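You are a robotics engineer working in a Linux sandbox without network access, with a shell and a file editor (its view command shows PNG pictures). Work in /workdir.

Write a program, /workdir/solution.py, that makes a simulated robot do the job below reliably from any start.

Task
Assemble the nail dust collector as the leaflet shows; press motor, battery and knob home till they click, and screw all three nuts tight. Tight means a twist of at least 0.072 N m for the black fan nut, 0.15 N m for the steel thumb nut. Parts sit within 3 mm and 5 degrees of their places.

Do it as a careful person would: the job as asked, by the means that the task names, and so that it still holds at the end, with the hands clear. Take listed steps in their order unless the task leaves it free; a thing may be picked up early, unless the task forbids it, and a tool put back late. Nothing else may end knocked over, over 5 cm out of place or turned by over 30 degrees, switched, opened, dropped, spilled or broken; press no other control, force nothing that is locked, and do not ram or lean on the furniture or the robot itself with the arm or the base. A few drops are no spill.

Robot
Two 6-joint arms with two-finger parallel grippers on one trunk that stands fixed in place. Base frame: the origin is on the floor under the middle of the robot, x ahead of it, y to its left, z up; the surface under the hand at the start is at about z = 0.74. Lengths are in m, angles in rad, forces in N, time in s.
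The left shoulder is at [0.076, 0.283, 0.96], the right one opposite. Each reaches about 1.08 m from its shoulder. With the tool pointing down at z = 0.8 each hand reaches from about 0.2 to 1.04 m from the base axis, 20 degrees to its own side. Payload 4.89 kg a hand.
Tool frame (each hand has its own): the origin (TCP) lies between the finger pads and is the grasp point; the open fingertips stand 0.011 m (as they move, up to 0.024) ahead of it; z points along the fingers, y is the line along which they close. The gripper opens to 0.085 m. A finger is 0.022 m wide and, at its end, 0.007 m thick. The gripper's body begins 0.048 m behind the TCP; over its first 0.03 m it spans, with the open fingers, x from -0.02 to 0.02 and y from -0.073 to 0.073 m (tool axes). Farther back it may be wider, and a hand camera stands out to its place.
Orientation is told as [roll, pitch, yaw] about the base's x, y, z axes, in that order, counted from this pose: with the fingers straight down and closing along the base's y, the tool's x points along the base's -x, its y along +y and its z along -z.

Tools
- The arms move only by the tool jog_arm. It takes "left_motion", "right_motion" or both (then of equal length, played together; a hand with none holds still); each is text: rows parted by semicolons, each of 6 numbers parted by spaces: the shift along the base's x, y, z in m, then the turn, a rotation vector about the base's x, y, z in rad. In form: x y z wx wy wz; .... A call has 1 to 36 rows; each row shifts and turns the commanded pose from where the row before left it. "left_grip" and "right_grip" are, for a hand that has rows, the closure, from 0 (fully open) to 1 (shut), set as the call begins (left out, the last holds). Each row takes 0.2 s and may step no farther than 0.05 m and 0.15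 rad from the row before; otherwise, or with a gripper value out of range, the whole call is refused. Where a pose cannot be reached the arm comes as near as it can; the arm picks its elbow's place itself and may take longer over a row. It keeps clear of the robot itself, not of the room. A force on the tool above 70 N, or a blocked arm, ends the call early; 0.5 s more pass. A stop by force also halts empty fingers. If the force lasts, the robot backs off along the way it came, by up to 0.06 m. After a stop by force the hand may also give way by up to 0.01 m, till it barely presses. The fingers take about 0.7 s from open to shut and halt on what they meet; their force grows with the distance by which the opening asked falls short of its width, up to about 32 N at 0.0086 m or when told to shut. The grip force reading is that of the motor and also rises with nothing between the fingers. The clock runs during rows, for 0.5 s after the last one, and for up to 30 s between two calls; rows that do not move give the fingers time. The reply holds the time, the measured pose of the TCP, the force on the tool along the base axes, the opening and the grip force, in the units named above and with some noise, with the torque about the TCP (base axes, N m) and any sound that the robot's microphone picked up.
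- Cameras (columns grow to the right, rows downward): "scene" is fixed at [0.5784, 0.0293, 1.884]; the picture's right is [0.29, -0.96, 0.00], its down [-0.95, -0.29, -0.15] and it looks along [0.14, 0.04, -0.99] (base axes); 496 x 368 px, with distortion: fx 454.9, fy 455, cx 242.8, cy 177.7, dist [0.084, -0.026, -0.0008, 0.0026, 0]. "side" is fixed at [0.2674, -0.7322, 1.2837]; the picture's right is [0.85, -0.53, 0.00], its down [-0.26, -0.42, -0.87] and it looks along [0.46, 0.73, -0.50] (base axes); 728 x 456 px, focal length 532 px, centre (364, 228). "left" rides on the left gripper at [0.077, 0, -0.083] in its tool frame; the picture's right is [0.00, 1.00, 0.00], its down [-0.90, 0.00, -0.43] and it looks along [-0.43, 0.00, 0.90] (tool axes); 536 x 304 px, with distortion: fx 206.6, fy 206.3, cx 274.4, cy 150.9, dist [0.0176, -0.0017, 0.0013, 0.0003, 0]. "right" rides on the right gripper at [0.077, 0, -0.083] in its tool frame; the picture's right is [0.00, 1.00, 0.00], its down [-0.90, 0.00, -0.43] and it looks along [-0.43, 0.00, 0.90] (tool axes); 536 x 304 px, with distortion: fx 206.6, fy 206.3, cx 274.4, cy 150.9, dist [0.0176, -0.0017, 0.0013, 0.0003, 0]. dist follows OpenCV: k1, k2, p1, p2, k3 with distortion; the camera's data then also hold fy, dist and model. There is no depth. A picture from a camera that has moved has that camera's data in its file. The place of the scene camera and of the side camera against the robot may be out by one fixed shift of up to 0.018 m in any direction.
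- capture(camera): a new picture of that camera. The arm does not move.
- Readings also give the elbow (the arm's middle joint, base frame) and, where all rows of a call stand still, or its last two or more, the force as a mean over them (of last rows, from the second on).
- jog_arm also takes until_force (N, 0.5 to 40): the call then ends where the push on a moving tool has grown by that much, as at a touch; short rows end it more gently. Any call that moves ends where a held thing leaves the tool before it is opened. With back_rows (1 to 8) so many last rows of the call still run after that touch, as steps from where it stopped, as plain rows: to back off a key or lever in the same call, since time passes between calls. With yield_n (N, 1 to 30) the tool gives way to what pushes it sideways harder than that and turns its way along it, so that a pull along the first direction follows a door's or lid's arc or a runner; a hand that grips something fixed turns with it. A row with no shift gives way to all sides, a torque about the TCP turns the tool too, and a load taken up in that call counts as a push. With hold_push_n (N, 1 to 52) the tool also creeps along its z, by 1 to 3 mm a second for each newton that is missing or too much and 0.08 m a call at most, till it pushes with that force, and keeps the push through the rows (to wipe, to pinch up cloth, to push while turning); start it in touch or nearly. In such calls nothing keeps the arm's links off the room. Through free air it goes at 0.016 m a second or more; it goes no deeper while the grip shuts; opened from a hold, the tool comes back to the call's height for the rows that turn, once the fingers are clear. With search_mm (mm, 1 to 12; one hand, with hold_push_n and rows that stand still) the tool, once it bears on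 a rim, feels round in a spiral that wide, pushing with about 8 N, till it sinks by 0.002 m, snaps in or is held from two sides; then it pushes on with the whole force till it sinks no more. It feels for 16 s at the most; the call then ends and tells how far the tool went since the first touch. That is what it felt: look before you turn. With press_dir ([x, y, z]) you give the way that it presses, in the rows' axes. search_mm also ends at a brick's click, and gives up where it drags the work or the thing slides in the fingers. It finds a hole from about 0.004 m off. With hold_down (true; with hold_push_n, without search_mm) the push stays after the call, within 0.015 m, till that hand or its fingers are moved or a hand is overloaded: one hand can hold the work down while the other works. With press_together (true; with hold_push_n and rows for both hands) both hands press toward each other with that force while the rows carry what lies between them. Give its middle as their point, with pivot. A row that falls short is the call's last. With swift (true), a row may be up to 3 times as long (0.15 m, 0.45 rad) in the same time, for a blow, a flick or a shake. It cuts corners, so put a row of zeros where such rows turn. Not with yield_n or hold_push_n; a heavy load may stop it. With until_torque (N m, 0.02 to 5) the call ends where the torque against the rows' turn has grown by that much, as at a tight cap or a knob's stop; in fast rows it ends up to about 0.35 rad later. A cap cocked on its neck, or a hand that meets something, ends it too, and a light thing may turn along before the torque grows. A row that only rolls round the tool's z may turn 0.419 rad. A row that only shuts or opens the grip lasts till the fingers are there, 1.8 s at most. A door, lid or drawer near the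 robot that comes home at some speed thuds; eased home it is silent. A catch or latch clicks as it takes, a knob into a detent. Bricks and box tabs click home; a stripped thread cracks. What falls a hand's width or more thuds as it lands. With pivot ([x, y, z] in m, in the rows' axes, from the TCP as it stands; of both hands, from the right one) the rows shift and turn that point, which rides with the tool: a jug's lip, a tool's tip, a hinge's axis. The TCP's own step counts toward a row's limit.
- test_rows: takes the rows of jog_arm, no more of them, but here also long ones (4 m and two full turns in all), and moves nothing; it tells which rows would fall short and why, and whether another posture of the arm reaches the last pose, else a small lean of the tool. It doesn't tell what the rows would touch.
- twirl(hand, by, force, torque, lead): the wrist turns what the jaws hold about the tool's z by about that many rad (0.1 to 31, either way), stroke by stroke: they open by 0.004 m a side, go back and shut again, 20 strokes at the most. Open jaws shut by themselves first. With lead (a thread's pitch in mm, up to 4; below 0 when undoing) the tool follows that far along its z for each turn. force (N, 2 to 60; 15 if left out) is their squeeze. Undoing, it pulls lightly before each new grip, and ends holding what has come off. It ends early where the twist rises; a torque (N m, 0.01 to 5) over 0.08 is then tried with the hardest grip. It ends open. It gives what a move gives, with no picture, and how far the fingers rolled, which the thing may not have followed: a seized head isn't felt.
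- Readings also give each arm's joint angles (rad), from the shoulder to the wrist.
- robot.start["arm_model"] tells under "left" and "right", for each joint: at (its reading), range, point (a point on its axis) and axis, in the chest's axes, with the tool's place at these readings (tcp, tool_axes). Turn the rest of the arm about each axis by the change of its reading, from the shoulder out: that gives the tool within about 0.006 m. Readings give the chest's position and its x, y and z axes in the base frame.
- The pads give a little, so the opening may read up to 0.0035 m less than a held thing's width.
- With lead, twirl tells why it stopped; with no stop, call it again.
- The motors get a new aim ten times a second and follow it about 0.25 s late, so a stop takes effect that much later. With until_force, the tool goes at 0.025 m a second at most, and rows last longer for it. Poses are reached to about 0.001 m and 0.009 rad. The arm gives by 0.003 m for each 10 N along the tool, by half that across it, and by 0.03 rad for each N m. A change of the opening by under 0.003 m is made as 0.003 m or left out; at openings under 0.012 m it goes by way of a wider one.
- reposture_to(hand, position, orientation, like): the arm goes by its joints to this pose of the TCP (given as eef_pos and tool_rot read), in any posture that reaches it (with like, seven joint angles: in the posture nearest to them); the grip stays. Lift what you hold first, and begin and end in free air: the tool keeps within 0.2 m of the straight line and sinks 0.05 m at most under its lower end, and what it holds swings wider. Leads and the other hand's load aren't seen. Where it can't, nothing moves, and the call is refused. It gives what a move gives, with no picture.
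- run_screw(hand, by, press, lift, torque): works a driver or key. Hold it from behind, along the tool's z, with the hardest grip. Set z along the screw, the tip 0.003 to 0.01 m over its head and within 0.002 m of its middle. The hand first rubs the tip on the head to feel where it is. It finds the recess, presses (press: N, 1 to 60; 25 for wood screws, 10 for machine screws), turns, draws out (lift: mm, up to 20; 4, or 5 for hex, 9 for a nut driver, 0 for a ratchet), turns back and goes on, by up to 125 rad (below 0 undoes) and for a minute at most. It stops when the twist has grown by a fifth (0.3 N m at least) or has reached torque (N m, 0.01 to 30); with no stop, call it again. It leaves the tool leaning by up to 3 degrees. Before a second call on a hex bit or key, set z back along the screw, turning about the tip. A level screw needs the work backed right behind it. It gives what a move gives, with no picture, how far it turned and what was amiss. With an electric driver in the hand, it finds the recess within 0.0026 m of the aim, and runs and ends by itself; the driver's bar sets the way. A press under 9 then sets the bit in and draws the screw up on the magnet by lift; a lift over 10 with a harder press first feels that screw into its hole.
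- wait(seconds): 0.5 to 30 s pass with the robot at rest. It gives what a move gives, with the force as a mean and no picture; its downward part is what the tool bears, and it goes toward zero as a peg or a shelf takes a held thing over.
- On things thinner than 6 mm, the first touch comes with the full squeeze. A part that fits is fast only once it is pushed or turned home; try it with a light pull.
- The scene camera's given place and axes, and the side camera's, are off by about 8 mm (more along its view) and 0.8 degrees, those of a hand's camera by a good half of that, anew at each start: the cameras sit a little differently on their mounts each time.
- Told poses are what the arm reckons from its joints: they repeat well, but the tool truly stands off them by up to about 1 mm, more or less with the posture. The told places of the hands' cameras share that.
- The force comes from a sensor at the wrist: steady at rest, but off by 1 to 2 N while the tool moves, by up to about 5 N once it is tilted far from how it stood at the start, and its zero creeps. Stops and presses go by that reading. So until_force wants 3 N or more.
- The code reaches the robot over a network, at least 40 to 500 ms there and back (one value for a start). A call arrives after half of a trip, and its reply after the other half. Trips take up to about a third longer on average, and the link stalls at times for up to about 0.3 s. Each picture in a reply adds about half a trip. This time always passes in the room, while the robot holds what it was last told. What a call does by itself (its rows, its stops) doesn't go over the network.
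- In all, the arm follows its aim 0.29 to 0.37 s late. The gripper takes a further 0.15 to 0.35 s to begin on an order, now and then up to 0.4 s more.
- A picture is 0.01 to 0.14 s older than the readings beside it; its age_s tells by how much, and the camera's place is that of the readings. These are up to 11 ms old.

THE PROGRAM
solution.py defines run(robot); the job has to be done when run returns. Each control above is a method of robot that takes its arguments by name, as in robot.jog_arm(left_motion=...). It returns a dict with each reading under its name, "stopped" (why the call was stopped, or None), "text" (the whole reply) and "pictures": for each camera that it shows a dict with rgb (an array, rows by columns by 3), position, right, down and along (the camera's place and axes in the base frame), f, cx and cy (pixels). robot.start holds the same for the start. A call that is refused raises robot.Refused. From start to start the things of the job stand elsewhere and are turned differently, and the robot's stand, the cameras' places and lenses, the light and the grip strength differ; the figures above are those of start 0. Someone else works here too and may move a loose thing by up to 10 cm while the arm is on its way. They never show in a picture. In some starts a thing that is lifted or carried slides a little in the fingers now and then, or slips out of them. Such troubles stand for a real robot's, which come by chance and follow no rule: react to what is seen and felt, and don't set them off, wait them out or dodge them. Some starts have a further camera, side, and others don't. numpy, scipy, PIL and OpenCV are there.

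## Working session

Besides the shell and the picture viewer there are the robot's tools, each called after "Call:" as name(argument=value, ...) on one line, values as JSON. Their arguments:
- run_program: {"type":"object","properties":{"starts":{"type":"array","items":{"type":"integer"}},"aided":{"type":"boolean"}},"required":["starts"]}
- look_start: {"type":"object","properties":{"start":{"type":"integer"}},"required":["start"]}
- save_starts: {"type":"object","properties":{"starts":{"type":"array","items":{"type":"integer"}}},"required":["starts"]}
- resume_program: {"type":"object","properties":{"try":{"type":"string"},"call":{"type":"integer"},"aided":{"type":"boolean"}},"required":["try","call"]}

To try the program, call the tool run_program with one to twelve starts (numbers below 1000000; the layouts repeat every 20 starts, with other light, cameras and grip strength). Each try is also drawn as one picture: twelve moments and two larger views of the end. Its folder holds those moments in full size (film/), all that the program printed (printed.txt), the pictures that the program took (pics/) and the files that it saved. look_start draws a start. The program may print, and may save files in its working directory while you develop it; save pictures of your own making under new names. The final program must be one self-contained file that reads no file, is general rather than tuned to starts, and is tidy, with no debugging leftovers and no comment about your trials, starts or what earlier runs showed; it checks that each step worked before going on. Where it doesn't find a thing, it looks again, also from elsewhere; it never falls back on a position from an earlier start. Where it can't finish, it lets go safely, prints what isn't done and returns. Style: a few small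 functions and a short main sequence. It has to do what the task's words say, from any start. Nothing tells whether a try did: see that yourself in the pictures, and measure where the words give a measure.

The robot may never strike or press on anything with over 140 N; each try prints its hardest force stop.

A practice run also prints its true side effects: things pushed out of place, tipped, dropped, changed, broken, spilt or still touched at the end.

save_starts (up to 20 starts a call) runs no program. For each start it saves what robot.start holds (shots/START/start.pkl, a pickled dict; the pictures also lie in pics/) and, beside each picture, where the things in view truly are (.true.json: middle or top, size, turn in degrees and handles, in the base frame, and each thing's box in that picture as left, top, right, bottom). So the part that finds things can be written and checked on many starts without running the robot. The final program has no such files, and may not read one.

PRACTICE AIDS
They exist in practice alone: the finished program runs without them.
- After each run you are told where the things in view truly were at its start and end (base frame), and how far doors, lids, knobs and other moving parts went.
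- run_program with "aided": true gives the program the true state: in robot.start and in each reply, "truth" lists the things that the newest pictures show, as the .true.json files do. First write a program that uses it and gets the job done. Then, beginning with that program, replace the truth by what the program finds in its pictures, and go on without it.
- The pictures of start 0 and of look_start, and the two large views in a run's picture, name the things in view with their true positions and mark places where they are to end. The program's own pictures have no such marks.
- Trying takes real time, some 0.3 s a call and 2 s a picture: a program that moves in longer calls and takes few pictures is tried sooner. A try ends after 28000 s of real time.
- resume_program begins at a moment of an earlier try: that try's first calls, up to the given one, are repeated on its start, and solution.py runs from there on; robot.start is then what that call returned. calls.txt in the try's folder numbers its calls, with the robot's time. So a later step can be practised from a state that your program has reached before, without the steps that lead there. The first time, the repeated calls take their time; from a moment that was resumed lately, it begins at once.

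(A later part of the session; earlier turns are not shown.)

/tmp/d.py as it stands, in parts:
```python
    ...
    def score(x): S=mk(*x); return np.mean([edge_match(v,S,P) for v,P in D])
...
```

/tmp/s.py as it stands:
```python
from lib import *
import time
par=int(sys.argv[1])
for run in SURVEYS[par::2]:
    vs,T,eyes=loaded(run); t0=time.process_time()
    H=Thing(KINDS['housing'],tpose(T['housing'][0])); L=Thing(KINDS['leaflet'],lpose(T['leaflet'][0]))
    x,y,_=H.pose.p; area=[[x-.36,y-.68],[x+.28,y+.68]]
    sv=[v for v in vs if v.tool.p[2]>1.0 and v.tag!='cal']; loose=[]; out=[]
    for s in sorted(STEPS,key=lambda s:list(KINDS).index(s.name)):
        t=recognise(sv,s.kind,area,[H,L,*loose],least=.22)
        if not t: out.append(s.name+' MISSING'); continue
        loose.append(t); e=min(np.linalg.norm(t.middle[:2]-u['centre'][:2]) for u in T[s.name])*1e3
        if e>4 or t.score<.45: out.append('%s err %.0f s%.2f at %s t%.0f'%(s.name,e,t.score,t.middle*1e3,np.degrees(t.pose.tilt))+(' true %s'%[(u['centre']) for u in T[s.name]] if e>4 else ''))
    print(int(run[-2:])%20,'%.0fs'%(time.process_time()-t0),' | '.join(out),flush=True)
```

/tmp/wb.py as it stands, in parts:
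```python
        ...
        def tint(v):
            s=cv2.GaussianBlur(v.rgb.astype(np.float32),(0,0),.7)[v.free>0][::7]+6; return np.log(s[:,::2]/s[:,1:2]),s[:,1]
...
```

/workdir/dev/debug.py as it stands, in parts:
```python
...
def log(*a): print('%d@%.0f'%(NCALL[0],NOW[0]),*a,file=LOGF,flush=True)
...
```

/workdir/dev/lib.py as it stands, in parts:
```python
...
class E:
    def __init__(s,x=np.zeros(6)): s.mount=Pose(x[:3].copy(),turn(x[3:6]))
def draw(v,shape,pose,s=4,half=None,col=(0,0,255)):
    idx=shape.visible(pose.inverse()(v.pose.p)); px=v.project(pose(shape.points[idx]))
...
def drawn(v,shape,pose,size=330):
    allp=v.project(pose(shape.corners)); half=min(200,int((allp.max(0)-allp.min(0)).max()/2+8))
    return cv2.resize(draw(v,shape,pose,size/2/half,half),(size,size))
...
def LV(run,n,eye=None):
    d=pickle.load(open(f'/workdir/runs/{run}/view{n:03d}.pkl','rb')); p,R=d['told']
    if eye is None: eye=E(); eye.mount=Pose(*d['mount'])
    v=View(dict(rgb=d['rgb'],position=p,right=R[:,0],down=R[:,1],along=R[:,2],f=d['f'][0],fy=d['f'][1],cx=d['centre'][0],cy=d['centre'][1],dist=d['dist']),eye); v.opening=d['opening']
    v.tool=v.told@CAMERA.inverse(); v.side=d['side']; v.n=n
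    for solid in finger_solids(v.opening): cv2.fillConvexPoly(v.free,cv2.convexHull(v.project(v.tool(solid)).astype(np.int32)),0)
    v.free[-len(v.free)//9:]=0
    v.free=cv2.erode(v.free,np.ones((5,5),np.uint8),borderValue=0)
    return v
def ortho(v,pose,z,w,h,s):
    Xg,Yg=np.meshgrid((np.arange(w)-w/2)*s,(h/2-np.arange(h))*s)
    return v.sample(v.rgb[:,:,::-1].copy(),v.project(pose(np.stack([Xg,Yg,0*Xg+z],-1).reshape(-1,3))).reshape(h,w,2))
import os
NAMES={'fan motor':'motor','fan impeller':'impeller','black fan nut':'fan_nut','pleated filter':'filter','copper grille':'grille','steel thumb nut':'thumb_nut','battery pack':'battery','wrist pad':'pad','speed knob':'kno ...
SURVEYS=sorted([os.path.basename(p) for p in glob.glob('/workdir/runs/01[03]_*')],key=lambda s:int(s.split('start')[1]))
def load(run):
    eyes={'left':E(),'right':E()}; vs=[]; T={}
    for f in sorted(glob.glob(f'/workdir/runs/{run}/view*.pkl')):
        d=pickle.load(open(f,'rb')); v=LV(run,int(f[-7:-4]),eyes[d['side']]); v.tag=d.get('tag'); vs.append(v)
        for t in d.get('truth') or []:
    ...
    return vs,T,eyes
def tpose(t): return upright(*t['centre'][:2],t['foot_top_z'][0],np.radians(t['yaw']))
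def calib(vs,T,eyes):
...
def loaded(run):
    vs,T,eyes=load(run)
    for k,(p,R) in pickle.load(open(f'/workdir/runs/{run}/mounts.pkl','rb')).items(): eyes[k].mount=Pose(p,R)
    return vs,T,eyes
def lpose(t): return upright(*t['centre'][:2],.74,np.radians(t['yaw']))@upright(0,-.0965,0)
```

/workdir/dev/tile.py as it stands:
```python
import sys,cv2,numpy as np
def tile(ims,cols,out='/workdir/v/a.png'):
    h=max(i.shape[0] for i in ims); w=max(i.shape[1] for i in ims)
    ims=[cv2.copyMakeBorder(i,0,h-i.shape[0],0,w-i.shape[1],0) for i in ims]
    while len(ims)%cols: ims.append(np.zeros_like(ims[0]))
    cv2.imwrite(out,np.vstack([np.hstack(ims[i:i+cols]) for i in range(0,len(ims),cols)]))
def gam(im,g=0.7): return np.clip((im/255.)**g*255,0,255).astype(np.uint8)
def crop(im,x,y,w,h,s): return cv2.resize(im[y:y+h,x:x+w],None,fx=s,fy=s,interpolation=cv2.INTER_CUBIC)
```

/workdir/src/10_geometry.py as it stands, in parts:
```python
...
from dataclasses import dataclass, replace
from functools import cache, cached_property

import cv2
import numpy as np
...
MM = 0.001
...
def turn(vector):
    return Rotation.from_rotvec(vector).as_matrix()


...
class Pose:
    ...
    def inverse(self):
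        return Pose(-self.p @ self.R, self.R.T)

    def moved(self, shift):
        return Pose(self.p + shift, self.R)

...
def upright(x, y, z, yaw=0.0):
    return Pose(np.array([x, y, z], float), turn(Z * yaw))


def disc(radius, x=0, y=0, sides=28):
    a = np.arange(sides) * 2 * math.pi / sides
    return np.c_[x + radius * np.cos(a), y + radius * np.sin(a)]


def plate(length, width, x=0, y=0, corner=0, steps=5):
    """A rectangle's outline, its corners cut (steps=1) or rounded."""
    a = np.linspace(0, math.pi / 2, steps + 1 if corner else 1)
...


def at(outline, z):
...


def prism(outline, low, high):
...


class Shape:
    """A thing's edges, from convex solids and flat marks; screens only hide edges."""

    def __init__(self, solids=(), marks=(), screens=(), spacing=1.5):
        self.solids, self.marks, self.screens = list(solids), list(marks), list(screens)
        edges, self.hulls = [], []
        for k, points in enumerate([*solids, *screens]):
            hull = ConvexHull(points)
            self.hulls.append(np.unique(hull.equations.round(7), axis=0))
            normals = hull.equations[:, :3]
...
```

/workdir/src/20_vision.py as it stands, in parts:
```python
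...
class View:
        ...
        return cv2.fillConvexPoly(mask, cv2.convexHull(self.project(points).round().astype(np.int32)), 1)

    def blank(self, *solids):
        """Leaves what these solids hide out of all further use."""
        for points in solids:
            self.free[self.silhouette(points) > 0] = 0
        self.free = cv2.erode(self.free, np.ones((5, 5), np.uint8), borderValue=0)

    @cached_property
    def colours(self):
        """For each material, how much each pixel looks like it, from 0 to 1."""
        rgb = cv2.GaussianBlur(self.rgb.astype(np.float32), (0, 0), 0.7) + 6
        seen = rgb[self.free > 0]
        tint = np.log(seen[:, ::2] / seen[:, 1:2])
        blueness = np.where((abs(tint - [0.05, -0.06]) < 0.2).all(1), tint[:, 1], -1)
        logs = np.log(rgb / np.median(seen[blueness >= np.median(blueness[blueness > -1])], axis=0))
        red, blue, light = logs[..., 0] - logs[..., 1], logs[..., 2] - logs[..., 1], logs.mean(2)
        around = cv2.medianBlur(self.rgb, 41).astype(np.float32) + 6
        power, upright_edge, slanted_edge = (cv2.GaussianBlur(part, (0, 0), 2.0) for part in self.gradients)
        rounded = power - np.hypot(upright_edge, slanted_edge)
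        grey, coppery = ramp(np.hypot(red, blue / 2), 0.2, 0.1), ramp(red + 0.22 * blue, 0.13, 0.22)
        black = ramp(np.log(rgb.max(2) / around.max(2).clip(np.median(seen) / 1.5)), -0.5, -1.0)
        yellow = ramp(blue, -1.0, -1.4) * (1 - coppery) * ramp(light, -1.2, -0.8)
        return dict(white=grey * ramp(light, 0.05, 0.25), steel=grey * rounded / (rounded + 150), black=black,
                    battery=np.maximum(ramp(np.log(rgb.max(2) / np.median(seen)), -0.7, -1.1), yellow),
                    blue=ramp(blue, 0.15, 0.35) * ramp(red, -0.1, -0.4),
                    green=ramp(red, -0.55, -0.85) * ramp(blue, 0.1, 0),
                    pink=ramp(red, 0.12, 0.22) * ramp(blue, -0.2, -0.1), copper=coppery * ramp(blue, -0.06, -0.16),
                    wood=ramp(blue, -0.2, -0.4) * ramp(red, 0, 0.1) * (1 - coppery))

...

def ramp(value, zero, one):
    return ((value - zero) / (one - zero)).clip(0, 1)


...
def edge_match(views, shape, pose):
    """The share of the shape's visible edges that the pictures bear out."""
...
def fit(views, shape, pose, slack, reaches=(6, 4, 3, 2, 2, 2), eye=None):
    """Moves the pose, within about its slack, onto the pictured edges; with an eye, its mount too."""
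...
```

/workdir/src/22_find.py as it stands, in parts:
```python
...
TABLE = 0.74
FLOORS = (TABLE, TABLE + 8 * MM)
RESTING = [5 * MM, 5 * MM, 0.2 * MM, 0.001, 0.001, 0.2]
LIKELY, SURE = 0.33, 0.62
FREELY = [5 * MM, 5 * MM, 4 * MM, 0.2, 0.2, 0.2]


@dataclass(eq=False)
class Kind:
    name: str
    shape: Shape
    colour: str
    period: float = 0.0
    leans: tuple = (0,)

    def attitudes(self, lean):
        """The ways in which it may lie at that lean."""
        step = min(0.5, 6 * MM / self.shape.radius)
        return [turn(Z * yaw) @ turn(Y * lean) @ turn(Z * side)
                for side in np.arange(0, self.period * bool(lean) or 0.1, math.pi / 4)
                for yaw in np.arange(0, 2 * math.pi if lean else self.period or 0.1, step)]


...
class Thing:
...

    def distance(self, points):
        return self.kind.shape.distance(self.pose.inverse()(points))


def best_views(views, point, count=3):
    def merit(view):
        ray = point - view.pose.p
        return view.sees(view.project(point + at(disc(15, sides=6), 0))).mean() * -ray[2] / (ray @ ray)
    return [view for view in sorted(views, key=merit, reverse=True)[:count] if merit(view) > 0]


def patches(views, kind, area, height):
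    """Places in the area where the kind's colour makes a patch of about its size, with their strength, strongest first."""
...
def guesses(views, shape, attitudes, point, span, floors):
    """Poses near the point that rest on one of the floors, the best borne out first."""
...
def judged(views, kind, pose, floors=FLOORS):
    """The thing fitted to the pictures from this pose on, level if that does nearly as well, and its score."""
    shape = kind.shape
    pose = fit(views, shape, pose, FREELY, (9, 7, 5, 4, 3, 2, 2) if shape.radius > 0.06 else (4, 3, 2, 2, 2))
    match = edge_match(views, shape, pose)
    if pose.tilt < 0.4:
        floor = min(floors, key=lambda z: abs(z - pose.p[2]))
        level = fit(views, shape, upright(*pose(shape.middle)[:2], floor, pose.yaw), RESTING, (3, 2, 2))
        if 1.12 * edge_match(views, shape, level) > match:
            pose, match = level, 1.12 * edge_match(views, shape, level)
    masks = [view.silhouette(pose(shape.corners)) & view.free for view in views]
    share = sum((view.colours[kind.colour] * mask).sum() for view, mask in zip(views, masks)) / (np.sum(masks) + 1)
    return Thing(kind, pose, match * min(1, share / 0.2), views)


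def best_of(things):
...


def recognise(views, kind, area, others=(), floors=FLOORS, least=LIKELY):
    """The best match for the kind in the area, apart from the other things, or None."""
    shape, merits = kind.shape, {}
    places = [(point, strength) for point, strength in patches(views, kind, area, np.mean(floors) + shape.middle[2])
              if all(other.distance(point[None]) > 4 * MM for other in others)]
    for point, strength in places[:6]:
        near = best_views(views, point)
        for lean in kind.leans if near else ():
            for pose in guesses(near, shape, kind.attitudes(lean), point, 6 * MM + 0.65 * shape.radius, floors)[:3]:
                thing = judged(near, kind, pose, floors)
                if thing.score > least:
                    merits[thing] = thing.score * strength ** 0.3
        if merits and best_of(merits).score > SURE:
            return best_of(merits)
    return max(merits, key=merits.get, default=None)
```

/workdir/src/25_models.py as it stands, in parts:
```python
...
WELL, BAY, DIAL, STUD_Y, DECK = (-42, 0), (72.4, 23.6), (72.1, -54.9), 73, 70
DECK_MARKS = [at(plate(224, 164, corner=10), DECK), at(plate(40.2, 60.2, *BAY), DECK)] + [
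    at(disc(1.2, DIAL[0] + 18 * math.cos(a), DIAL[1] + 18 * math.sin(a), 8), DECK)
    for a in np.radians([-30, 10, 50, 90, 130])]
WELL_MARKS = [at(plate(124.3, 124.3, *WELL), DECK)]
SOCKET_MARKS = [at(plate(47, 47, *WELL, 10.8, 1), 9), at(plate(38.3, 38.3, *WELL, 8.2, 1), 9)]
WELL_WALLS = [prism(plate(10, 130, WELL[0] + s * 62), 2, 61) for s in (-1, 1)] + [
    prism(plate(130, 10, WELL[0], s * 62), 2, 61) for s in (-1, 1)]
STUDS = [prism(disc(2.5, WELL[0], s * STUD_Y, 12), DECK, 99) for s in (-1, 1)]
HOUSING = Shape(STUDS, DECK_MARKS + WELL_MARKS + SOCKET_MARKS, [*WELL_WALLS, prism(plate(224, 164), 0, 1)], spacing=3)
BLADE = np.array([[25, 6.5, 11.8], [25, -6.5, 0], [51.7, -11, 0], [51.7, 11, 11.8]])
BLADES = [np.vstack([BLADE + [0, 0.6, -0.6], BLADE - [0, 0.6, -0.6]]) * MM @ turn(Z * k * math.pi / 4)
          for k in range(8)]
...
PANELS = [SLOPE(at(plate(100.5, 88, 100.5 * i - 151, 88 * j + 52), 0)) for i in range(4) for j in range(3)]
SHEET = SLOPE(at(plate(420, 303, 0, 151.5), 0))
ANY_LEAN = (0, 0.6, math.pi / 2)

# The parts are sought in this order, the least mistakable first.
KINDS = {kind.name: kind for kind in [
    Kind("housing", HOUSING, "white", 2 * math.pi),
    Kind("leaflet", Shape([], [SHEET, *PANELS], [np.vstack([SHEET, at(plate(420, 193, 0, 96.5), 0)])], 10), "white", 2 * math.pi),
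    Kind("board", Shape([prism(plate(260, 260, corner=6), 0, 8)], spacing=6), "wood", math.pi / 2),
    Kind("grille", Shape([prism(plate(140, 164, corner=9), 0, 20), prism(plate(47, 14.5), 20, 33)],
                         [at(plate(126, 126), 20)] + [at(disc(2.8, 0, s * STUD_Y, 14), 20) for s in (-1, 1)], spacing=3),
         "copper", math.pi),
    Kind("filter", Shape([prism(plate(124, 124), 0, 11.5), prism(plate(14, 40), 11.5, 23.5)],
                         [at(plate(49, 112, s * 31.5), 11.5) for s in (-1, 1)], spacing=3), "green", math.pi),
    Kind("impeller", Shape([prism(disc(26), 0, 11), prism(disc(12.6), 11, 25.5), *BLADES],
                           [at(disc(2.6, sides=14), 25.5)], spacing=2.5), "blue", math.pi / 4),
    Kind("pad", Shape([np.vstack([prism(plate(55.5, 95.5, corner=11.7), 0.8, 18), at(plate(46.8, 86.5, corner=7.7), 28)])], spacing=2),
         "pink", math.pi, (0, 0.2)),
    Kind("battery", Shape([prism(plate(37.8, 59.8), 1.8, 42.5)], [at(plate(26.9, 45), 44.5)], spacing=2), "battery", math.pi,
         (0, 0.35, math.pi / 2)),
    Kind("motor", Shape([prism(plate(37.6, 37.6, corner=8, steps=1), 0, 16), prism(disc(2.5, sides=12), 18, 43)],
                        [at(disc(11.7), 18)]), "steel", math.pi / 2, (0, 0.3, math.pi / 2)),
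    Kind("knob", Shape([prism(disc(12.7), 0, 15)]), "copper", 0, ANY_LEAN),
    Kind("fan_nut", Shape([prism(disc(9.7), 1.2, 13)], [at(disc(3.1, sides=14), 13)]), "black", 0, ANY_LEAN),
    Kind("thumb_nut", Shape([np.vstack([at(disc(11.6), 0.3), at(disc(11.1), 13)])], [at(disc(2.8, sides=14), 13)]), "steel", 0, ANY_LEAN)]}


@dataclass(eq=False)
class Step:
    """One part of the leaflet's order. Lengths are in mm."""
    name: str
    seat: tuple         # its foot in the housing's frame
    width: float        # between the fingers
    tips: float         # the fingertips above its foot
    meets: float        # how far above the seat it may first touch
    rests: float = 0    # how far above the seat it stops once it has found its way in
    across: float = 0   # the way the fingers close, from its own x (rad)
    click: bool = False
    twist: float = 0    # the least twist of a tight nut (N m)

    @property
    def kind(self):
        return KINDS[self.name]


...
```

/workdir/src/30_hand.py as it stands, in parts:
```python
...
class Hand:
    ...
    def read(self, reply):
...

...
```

```bash
cd /workdir && cat > /tmp/cal4.py <<'E'
from lib import *
import re
cv2.setNumThreads(1)
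runs=sorted(os.path.basename(p) for p in glob.glob('/workdir/runs/01[45]_*') if '58' not in p)
VAR=[(.3,0),(.05,0),(.05,-.6),(.02,-.6),(.001,-.6),(.001,0)]
res={v:[] for v in VAR}
for run in runs[int(sys.argv[1])::2]:
    d=pickle.load(open(f'runs/{run}/view002.pkl','rb'))
    H=tpose([t for t in d['truth'] if 'housing' in t['name']][0])
    eyes={'left':E(),'right':E()}; cal={'right':[LV(run,n,eyes['right']) for n in range(3,9)],'left':[LV(run,n,eyes['left']) for n in range(15,21)]}
    items=[]
    for m in re.finditer(r'inspect -> (\w+) (\w+) \[(.*?)\].* v(\d+)',open(f'runs/{run}/log.txt').read()):
        side,name,n=m[1],m[2],int(m[4]); p=np.array(m[3].split(),float)/1e3
        tr=[t for t in pickle.load(open(f'runs/{run}/view{n:03d}.pkl','rb'))['truth'] if NAMES.get(t['name'])==name and np.linalg.norm(np.array(t['centre'][:2])-p[:2])<.01 and t['tilt']==0]
        if tr and len(items)<14: items.append((name,tr[0],[LV(run,k,eyes[side]) for k in (n-2,n-1,n)],float(re.search(r'y(-?[\d.]+) t',m[0])[1])))
    for var in VAR:
        for side,e in eyes.items():
            e.mount=upright(0,0,0); fit(cal[side],HOUSING,H.moved(Z*var[1]*MM),[0.01,0.01,var[0]*MM,.002*var[0]/.3,.002*var[0]/.3,.1],(14,12,10,8,6,4,3,2,2,2),eye=e)
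        for name,t,vs,yaw in items:
            S=KINDS[name].shape; T=upright(*t['centre'][:2],t['foot_top_z'][0],np.radians(yaw)); p=fit(vs,S,T,FREELY,(5,4,3,2,2,2))
            res[var].append((run[-2:],vs[0].side[0],name,*((p(S.middle)-T(S.middle))*1e3),p.tilt*S.radius*1e3,edge_match(vs,S,p)))
pickle.dump(res,open(f'/tmp/cal4_{sys.argv[1]}.pkl','wb'))
E
export OMP_NUM_THREADS=1 OPENBLAS_NUM_THREADS=1; ./py /tmp/cal4.py 0 & ./py /tmp/cal4.py 1; wait; python3 - <<'E'
import pickle,numpy as np
np.set_printoptions(precision=2,suppress=True)
a,b=(pickle.load(open(f'/tmp/cal4_{i}.pkl','rb')) for i in (0,1))
for v in a:
    r=a[v]+b[v]; x=np.array([q[3:] for q in r]); print(v,len(r),'mean',x.mean(0),'sd',x.std(0),'max',abs(x).max(0))
r=a[(.02,-.6)]+b[(.02,-.6)]
for n in sorted({q[2] for q in r}):
    x=np.array([q[3:] for q in r if q[2]==n]); print(n,len(x),x.mean(0),x.std(0),abs(x).max(0))
for q in r:
    if abs(q[5])>1.8 or np.hypot(q[3],q[4])>1.5: print(q[:3],np.array(q[3:]))
E
```

```text
(0.3, 0) 95 mean [ 0.15 -0.16  0.06  0.52  0.62] sd [0.54 0.37 0.91 0.3  0.08] max [1.84 0.89 4.12 1.51 0.81]
(0.05, 0) 95 mean [ 0.17 -0.15  0.17  0.51  0.62] sd [0.54 0.37 0.71 0.3  0.08] max [2.01 0.88 3.1  1.72 0.81]
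(0.05, -0.6) 95 mean [ 0.14 -0.16 -0.06  0.52  0.61] sd [0.55 0.37 0.73 0.29 0.08] max [2.01 0.88 2.79 1.56 0.81]
(0.02, -0.6) 95 mean [ 0.14 -0.16 -0.05  0.52  0.61] sd [0.55 0.37 0.73 0.29 0.08] max [2.02 0.88 2.79 1.52 0.81]
(0.001, -0.6) 95 mean [ 0.14 -0.16 -0.05  0.52  0.61] sd [0.55 0.36 0.73 0.29 0.08] max [2.02 0.88 2.8  1.56 0.81]
(0.001, 0) 95 mean [ 0.17 -0.15  0.2   0.52  0.62] sd [0.54 0.37 0.7  0.31 0.08] max [2.01 0.87 3.07 1.74 0.81]
battery 1 [-0.59  0.12 -0.42  0.21  0.81] [0. 0. 0. 0. 0.] [0.59 0.12 0.42 0.21 0.81]
fan_nut 20 [ 0.14 -0.07  0.25  0.6   0.64] [0.45 0.39 0.5  0.29 0.1 ] [1.29 0.82 1.32 1.43 0.77]
filter 5 [ 0.35 -0.28 -0.51  0.69  0.7 ] [0.28 0.43 0.51 0.31 0.05] [0.72 0.86 1.51 1.09 0.76]
grille 9 [ 0.5  -0.18 -0.79  0.71  0.62] [0.49 0.27 0.26 0.23 0.04] [1.41 0.59 1.31 1.26 0.68]
impeller 16 [ 0.07 -0.29 -0.13  0.31  0.63] [0.57 0.42 0.78 0.14 0.04] [1.58 0.88 2.39 0.51 0.67]
knob 7 [-0.06 -0.13 -0.24  0.71  0.62] [0.51 0.27 0.33 0.3  0.07] [1.05 0.54 0.64 1.31 0.7 ]
motor 17 [-0.12 -0.14  0.49  0.55  0.58] [0.67 0.35 1.   0.29 0.05] [2.02 0.69 2.79 1.52 0.66]
pad 5 [ 0.53 -0.24 -0.37  0.26  0.53] [0.48 0.29 0.3  0.23 0.06] [1.12 0.58 0.62 0.65 0.62]
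thumb_nut 15 [ 0.21 -0.12 -0.18  0.46  0.58] [0.38 0.34 0.34 0.15 0.06] [1.15 0.81 0.99 0.78 0.67]
('60', 'l', 'motor') [-1.48 -0.09  2.79  0.31  0.56]
('60', 'l', 'motor') [-2.02 -0.1   2.71  0.43  0.62]
('60', 'l', 'impeller') [-1.58 -0.04  2.39  0.47  0.59]
```

```bash
cd /workdir && python3 - <<'E'
import pickle,numpy as np
s=pickle.load(open('shots/0/start.pkl','rb'))
for side in ('left','right'):
    m=s['arm_model'][side]
    for k,v in m.items(): print(side,k,np.round(v,3).tolist())
print([k for k in s])
E
grep -h "roll\|until_torque" runs/015*/log.txt | awk '{print $2,$5,$6,$7,$8,$9,$10}' | grep -v "torque" | awk '{k=$1" "int(substr($2,2)/20)*20" "int($3/20)*20; c[k]++} END{for(k in c) print k,c[k]}' | sort; grep -h "stopped in\|fell short\|short" runs/015*/log.txt | cut -c1-200 | head
```

```text
left at [-0.117, -0.06, 0.0, 1.836, 1.776, 1.571, -0.116]
left range [[-2.967, 2.967], [-1.658, 1.955], [0.0, 0.0], [0.035, 2.862], [-1.152, 4.765], [-2.967, 2.967], [-3.054, 3.054]]
left point [[0.06, 0.42, 0.0], [0.076, 0.283, 0.0], [0.076, 0.283, 0.0], [0.036, 0.41, 0.424], [0.417, 0.455, 0.344], [0.431, 0.329, 0.344], [0.531, 0.34, 0.244]]
left axis [[0.0, 0.0, -1.0], [-0.116, 0.993, 0.0], [0.0, 0.0, 0.0], [-0.116, 0.993, 0.0], [0.116, -0.993, 0.0], [0.993, 0.116, 0.0], [-0.0, -0.0, 1.0]]
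l 580 0 9
l 620 20 9
l 640 100 9
l 660 0 32
l 660 80 9
l 700 0 9
l 760 0 10
l 760 20 6
l 780 60 9
l 840 40 9
r 520 0 8
r 540 20 9
r 580 100 9
r 580 20 9
r 580 80 9
r 600 0 9
r 620 0 9
r 660 0 32
r 660 40 9
r 680 20 9
r 700 80 9
r 720 120 9
r 720 60 9
r 740 80 9
77@132 TROUBLE stopped in row 5 (left hand): the held thing left the tool; the commanded pose is now the measured oneTraceback (most recent call last):
  File "<stdin>", line 5, in <module>
    return _wrapfunc(a, 'round', decimals=decimals, out=out)
    return _wrapit(obj, method, *args, **kwds)
    result = getattr(arr, method)(*args, **kwds)
numpy._core._exceptions._UFuncOutputCastingError: Cannot cast ufunc 'multiply' output from dtype('float64') to dtype('bool') with casting rule 'same_kind'
```

View /workdir/runs/015_start41/film.png

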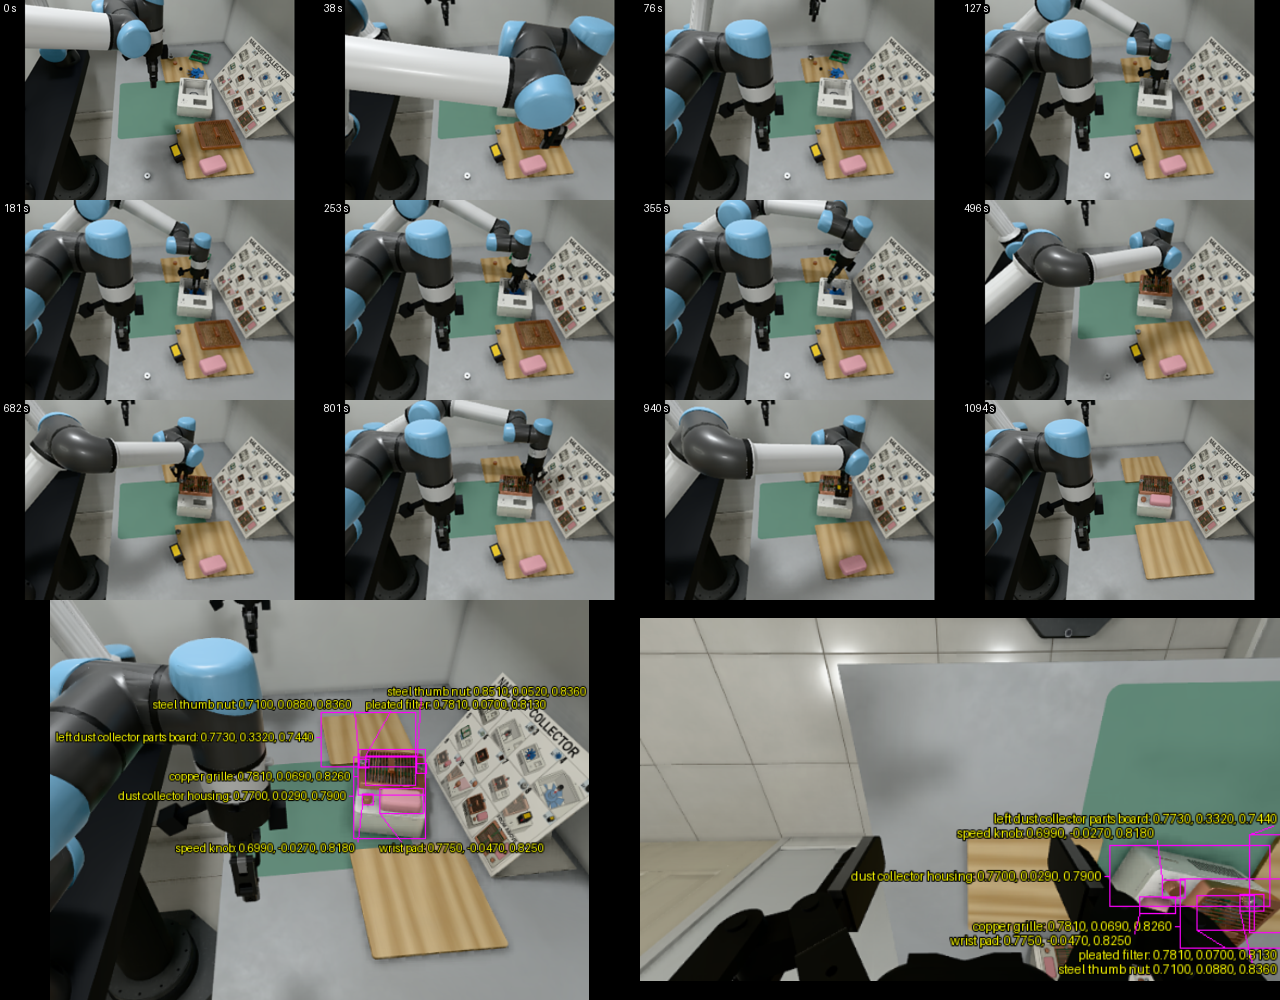

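```bash
cd /workdir && cp -r src /tmp/src_015 && python3 - <<'E'
import re
def sub(f,a,b,n=1):
    s=open(f).read(); assert s.count(a)>=1,(f,a); open(f,'w').write(s.replace(a,b) if n==0 else s.replace(a,b,n))
g='src/10_geometry.py'
sub(g,'''    def distance(self, points):
        return (points @ self.bounds[:, :3].T + self.bounds[:, 3]).max(1)
''','''    def distance(self, points):
        """How far the points are outside the shape's convex wrapping."""
        return beyond(self.bounds, points)

    def clearance(self, points):
        """The least distance of the points from the solids themselves, 0.01 at most."""
        near = points[self.distance(points) < 0.01]
        return min(beyond(planes, near).min(initial=0.01) for planes in self.hulls)
''')
sub(g,'''class Shape:
''','''def beyond(planes, points):
    return (points @ planes[:, :-1].T + planes[:, -1]).max(1)


class Shape:
''')
sub(g,"from functools import cache, cached_property\n","from functools import cache, cached_property\nfrom itertools import product\n")
v='src/20_vision.py'
sub(v,'''    @cached_property
    def colours(self):''','''    def cast(self):
        """The tint of the brightest things in the picture."""
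        seen = self.rgb[self.free > 0] + 6.0
        return np.median(tint(seen[seen.sum(1) >= np.percentile(seen.sum(1), 96)]), axis=0)

    @cached_property
    def colours(self):''')
sub(v,'''        tint = np.log(seen[:, ::2] / seen[:, 1:2])
        blueness = np.where((abs(tint - [0.05, -0.06]) < 0.2).all(1), tint[:, 1], -1)
        logs = np.log(rgb / np.median(seen[blueness >= np.median(blueness[blueness > -1])], axis=0))
''','''        greys = seen[(abs(tint(seen) - self.eye.white - [0.03, 0]) < 0.2).all(1)]
        if not len(greys):
            greys = seen
        logs = np.log(rgb / np.median(greys[tint(greys)[:, 1] >= np.median(tint(greys)[:, 1])], axis=0))
''')
sub(v,'''def ramp(value''','''def tint(rgb):
    return np.log(rgb[:, ::2] / rgb[:, 1:2])


def ramp(value''')
f='src/22_find.py'
sub(f,'''FLOORS = (TABLE, TABLE + 8 * MM)
RESTING = [5 * MM, 5 * MM, 0.2 * MM, 0.001, 0.001, 0.2]
LIKELY, SURE = 0.33, 0.62
FREELY = [5 * MM, 5 * MM, 4 * MM, 0.2, 0.2, 0.2]
''','''FLOORS = (TABLE + 8 * MM, TABLE)
LIKELY, SURE = 0.33, 0.62
FREELY = [5 * MM, 5 * MM, 4 * MM, 0.2, 0.2, 0.2]
RESTING = [5 * MM, 5 * MM, 0.2 * MM, 0.001, 0.001, 0.2]
ON_TABLE = [0.01, 0.01, 0.02 * MM, 0.0001, 0.0001, 0.1]
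''')
sub(f,'''    period: float = 0.0
    leans: tuple = (0,)
''','''    period: float = 0.0         # the least turn that leaves it unchanged; 0 if it is round
    leans: tuple = (0,)         # the tilts at which it is sought
    handle: int = 0             # which of its solids the fingers take
    two_faced: bool = False     # it looks much the same upside down
    shelves: tuple = ()         # heights at which another thing may come to lie on it
''')
sub(f,'''        return self.kind.shape.distance(self.pose.inverse()(points))
''','''        return self.kind.shape.distance(self.pose.inverse()(points))

    def clearance(self, points):
        return self.kind.shape.clearance(self.pose.inverse()(points))

    def hides(self, point, eye):
        return self.kind.shape.hides(*(self.pose.inverse()(p) for p in ([point], eye)))[0]

    def flipped(self):
        return replace(self, pose=self.pose @ Pose(2 * self.kind.shape.middle, turn(X * math.pi)))
''')
sub(f,'''    """The thing fitted to the pictures from this pose on, level if that does nearly as well, and its score."""
''','''    """The thing as fitted from this pose on, with its score; level if it may be, on the first floor if in doubt."""
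''')
sub(f,'''        floor = min(floors, key=lambda z: abs(z - pose.p[2]))
        level = fit(views, shape, upright(*pose(shape.middle)[:2], floor, pose.yaw), RESTING, (3, 2, 2))
        if 1.12 * edge_match(views, shape, level) > match:
            pose, match = level, 1.12 * edge_match(views, shape, level)
''','''        floor = min(floors, key=lambda z: abs(z - pose.p[2]) + 3 * MM * (z != floors[0]))
        level = upright(*pose(shape.middle)[:2], floor, pose.yaw)
        refitted = fit(views, shape, level, RESTING, (3, 2, 2))
        if 1.12 * edge_match(views, shape, refitted) > match:
            pose, match = upright(*refitted.p[:2], floor, refitted.yaw), 1.12 * edge_match(views, shape, refitted)
        elif pose.tilt * shape.radius < 2.2 * MM and abs(pose.p[2] - floor) < 5 * MM:
            pose = level
''')
sub(f,'''                    merits[thing] = thing.score * strength ** 0.3
        if merits and best_of(merits).score > SURE:
            return best_of(merits)
''','''                    merits[thing] = thing.score * strength ** 0.3
            if merits and best_of(merits).score > SURE + 0.12 * (lean != kind.leans[-1]):
                return best_of(merits)
''')
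m='src/25_models.py'
sub(m,'''HOUSING = Shape(STUDS, DECK_MARKS + WELL_MARKS + SOCKET_MARKS, [*WELL_WALLS, prism(plate(224, 164), 0, 1)], spacing=3)
''','''CASE = [prism(plate(*block), 0, DECK)
        for block in ((7.6, 164, -108.2), (91.6, 164, 66.2), (224, 19.6, 0, -72.2), (224, 19.6, 0, 72.2))]
HOUSING = Shape(STUDS, DECK_MARKS + WELL_MARKS + SOCKET_MARKS, WELL_WALLS + CASE, spacing=3)
''')
s=open(m).read()
a=s.index('ANY_LEAN ='); b=s.index('@dataclass(eq=False)\nclass Step')
s=s[:a]+'''ANY_LEAN = (0, 0.6, math.pi / 2)


def bore(radius, low, high):
    return [at(disc(radius, sides=14), high), at(disc(radius, sides=14), low)[::-1]]


SHAPES = dict(
    housing=HOUSING,
    leaflet=Shape([], [SHEET, *PANELS], [np.vstack([SHEET, at(plate(420, 193, 0, 96.5), 0)])], 10),
    board=Shape([prism(plate(260, 260, corner=6), 0, 8)], spacing=6),
    grille=Shape([prism(plate(140, 164, corner=9), 0, 20), prism(plate(47, 14.5), 20, 33)],
                 [at(plate(126, 126), 20)] + [at(disc(2.8, 0, s * STUD_Y, 14), 20) for s in (-1, 1)], spacing=3),
    filter=Shape([prism(plate(124, 124), 0, 11.5), prism(plate(14, 40), 11.5, 23.5)],
                 [at(plate(49, 112, s * 31.5), 11.5) for s in (-1, 1)], spacing=3),
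    impeller=Shape([prism(disc(26), 0, 11), prism(disc(12.6), 11, 25.5), *BLADES], bore(2.6, 0, 25.5), spacing=2.5),
    pad=Shape([np.vstack([prism(plate(55.5, 95.5, corner=11.7), 0.8, 18), at(plate(46.8, 86.5, corner=7.7), 28)])],
              spacing=2),
    battery=Shape([prism(plate(37.8, 59.8), 1.8, 42.5)], [at(plate(26.9, 45), 44.5)], spacing=2),
    motor=Shape([prism(plate(37.6, 37.6, corner=8, steps=1), 0, 16), prism(disc(2.5, sides=12), 18, 43)],
                [at(disc(11.7), 18)]),
    knob=Shape([prism(disc(12.7), 0, 15)]),
    fan_nut=Shape([prism(disc(9.7), 1.2, 13)], bore(3.1, 1.2, 13)),
    thumb_nut=Shape([np.vstack([at(disc(11.6), 0.3), at(disc(11.1), 13)])], bore(2.8, 0.3, 13)))

# The parts are sought in this order, the least mistakable first.
KINDS = {name: Kind(name, SHAPES[name], *looks, **more) for name, looks, more in [
    ("housing", ("white", 2 * math.pi), dict(shelves=(3, 10, DECK + 1, DECK + 20))),
    ("leaflet", ("white", 2 * math.pi), {}),
    ("board", ("wood", math.pi / 2), {}),
    ("grille", ("copper", math.pi, (0, 0.5)), dict(handle=1, shelves=(20,))),
    ("filter", ("green", math.pi, (0, 0.6)), dict(handle=1, shelves=(11.5,))),
    ("impeller", ("blue", math.pi / 4, (0, 0.6)), dict(handle=1)),
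    ("pad", ("pink", math.pi, (0, 0.2, 0.8, math.pi / 2)), dict(two_faced=True, shelves=(28,))),
    ("battery", ("battery", math.pi, (0, 0.35, math.pi / 2)), dict(two_faced=True)),
    ("motor", ("steel", math.pi / 2, (0, 0.3, math.pi / 2, 2.12)), {}),
    ("knob", ("copper", 0, ANY_LEAN), dict(two_faced=True)),
    ("fan_nut", ("black", 0, ANY_LEAN), dict(two_faced=True)),
    ("thumb_nut", ("steel", 0, ANY_LEAN), dict(two_faced=True))]}


'''+s[b:]
open(m,'w').write(s)
E
python3 - <<'E'
s=open('/workdir/dev/lib.py').read()
s=s.replace("    def __init__(s,x=np.zeros(6)): s.mount=Pose(x[:3].copy(),turn(x[3:6]))\n","    def __init__(s,x=np.zeros(6)): s.mount=Pose(x[:3].copy(),turn(x[3:6])); s.casts=[]\n    @property\n    def white(s): return np.median(s.casts[:9],axis=0)\n")
s=s.replace("""    v.free=cv2.erode(v.free,np.ones((5,5),np.uint8),borderValue=0)
    return v
""","""    v.free=cv2.erode(v.free,np.ones((5,5),np.uint8),borderValue=0)
    if 'white' in d: eye.casts=[d['white']]
    elif not eye.casts:
        eye.casts=[None]; cs=[]
        for k in range(40):
            if len(cs)<9 and os.path.exists(f'/workdir/runs/{run}/view{k:03d}.pkl'):
                u=LV(run,k,eye)
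                if u.side==v.side: cs.append(u.cast())
        eye.casts=cs
    v.truth=d.get('truth')
    return v
""")
open('/workdir/dev/lib.py','w').write(s)
E
cd /workdir; export OMP_NUM_THREADS=1 OPENBLAS_NUM_THREADS=1; (time ./py /tmp/s.py 0) > /tmp/o0 2>&1 & ./py /tmp/s.py 1 > /tmp/o1 2>&1; wait; cat /tmp/o0 /tmp/o1
```

```text
0 25s 
2 9s 
4 9s 
6 18s 
8 29s pad err 1 s0.45 at [ 658.8 -400.5  762.4] t0 | knob err 1 s0.45 at [541.5 207.8 755.5] t0
10 10s 
12 10s 
14 10s 
16 17s 
18 10s 

real	2m29.828s
user	2m27.326s
sys	0m1.600s
1 24s 
3 10s 
5 11s 
7 15s pad err 2 s0.44 at [ 726.4 -442.3  758.7] t8
9 26s 
11 30s pad err 1 s0.41 at [ 641.8 -401.4  762.4] t0 | thumb_nut err 293 s0.41 at [ 793.8 -225.1  751.4] t84 true [[0.501, -0.233, 0.754], [0.509, -0.432, 0.753]]
13 19s 
15 19s 
17 19s 
19 17s 
```

```bash
cd /workdir && cat > /tmp/t.py <<'E'
from lib import *
run=SURVEYS[11]; print(run)
vs,T,eyes=loaded(run); print(T['thumb_nut'],[e.white*100 for e in eyes.values()])
H=Thing(KINDS['housing'],tpose(T['housing'][0])); L=Thing(KINDS['leaflet'],lpose(T['leaflet'][0]))
x,y,_=H.pose.p; area=[[x-.36,y-.68],[x+.28,y+.68]]
sv=[v for v in vs if v.tool.p[2]>1.0 and v.tag!='cal']; k=KINDS['thumb_nut']
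others=[H,L]+[Thing(KINDS[n],tpose(u)) for n,l in T.items() for u in l if n not in('housing','leaflet','board','thumb_nut')]
pl=[(p,s) for p,s in patches(sv,k,area,.744+.0065) if all(o.distance(p[None])>4*MM for o in others)]
ims=[]
for p,s in pl[:8]:
    near=best_views(sv,p); out=[]
    for lean in k.leans:
        t=best_of(judged(near,k,q) for q in guesses(near,k.shape,k.attitudes(lean),p,6*MM+.65*k.shape.radius,FLOORS)[:3]); out.append('%.2f t%.0f'%(t.score,np.degrees(t.pose.tilt)))
        if lean==0: ims.append(drawn(near[0],k.shape,t.pose,200))
    print(p*1e3,'%.3f'%s,out)
cv2.imwrite('v/a.png',np.hstack(ims))
E
OMP_NUM_THREADS=1 ./py /tmp/t.py
```

```text
013_start31
[{'name': 'steel thumb nut', 'centre': [0.501, -0.233, 0.754], 'size': [0.024, 0.024, 0.013], 'yaw': -1.0, 'tilt': 0, 'foot_top_z': [0.748, 0.761]}, {'name': 'steel thumb nut', 'centre': [0.509, -0.432, 0.753], 'size': [0.024, 0.024, 0.013], 'yaw': -89.0, 'tilt': 42, 'foot_top_z': [0.74, 0.765]}] [array([-2.7, -2.2]), array([-2.9, -3.7])]
[ 502.5 -235.   750.5] 0.358 ['0.62 t0', '0.62 t0', '0.37 t89']
[ 510.  -435.   750.5] 0.286 ['0.35 t0', '0.33 t37', '0.31 t86']
[ 790.  -235.   750.5] 0.184 ['0.32 t0', '0.33 t38', '0.41 t84']
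[600.  415.  750.5] 0.165 ['0.13 t0', '0.15 t30', '0.16 t94']
[650.  145.  750.5] 0.144 ['0.07 t0', '0.13 t41', '0.25 t92']
[ 677.5 -430.   750.5] 0.133 ['0.09 t0', '0.08 t35', '0.10 t87']
[777.5 412.5 750.5] 0.130 ['0.11 t0', '0.17 t32', '0.11 t83']
[ 747.5 -175.   750.5] 0.125 ['0.02 t0', '0.06 t30', '0.12 t86']
```

```bash
cd /workdir && sed -i 's/thing.score \* strength \*\* 0.3/thing.score * strength ** 0.5/' src/22_find.py; export OMP_NUM_THREADS=1 OPENBLAS_NUM_THREADS=1; K="motor impeller fan_nut filter grille thumb_nut battery pad knob"; (./py /tmp/s.py 0; ./py /tmp/c.py 0 $K) > /tmp/o0 2>&1 & (./py /tmp/s.py 1; ./py /tmp/c.py 1 $K) > /tmp/o1 2>&1; wait; cat /tmp/o0 /tmp/o1
```

```text
Still running in the background as job /tmp/bash_jobs.1000/305c3cd43fda (pid 761).
```

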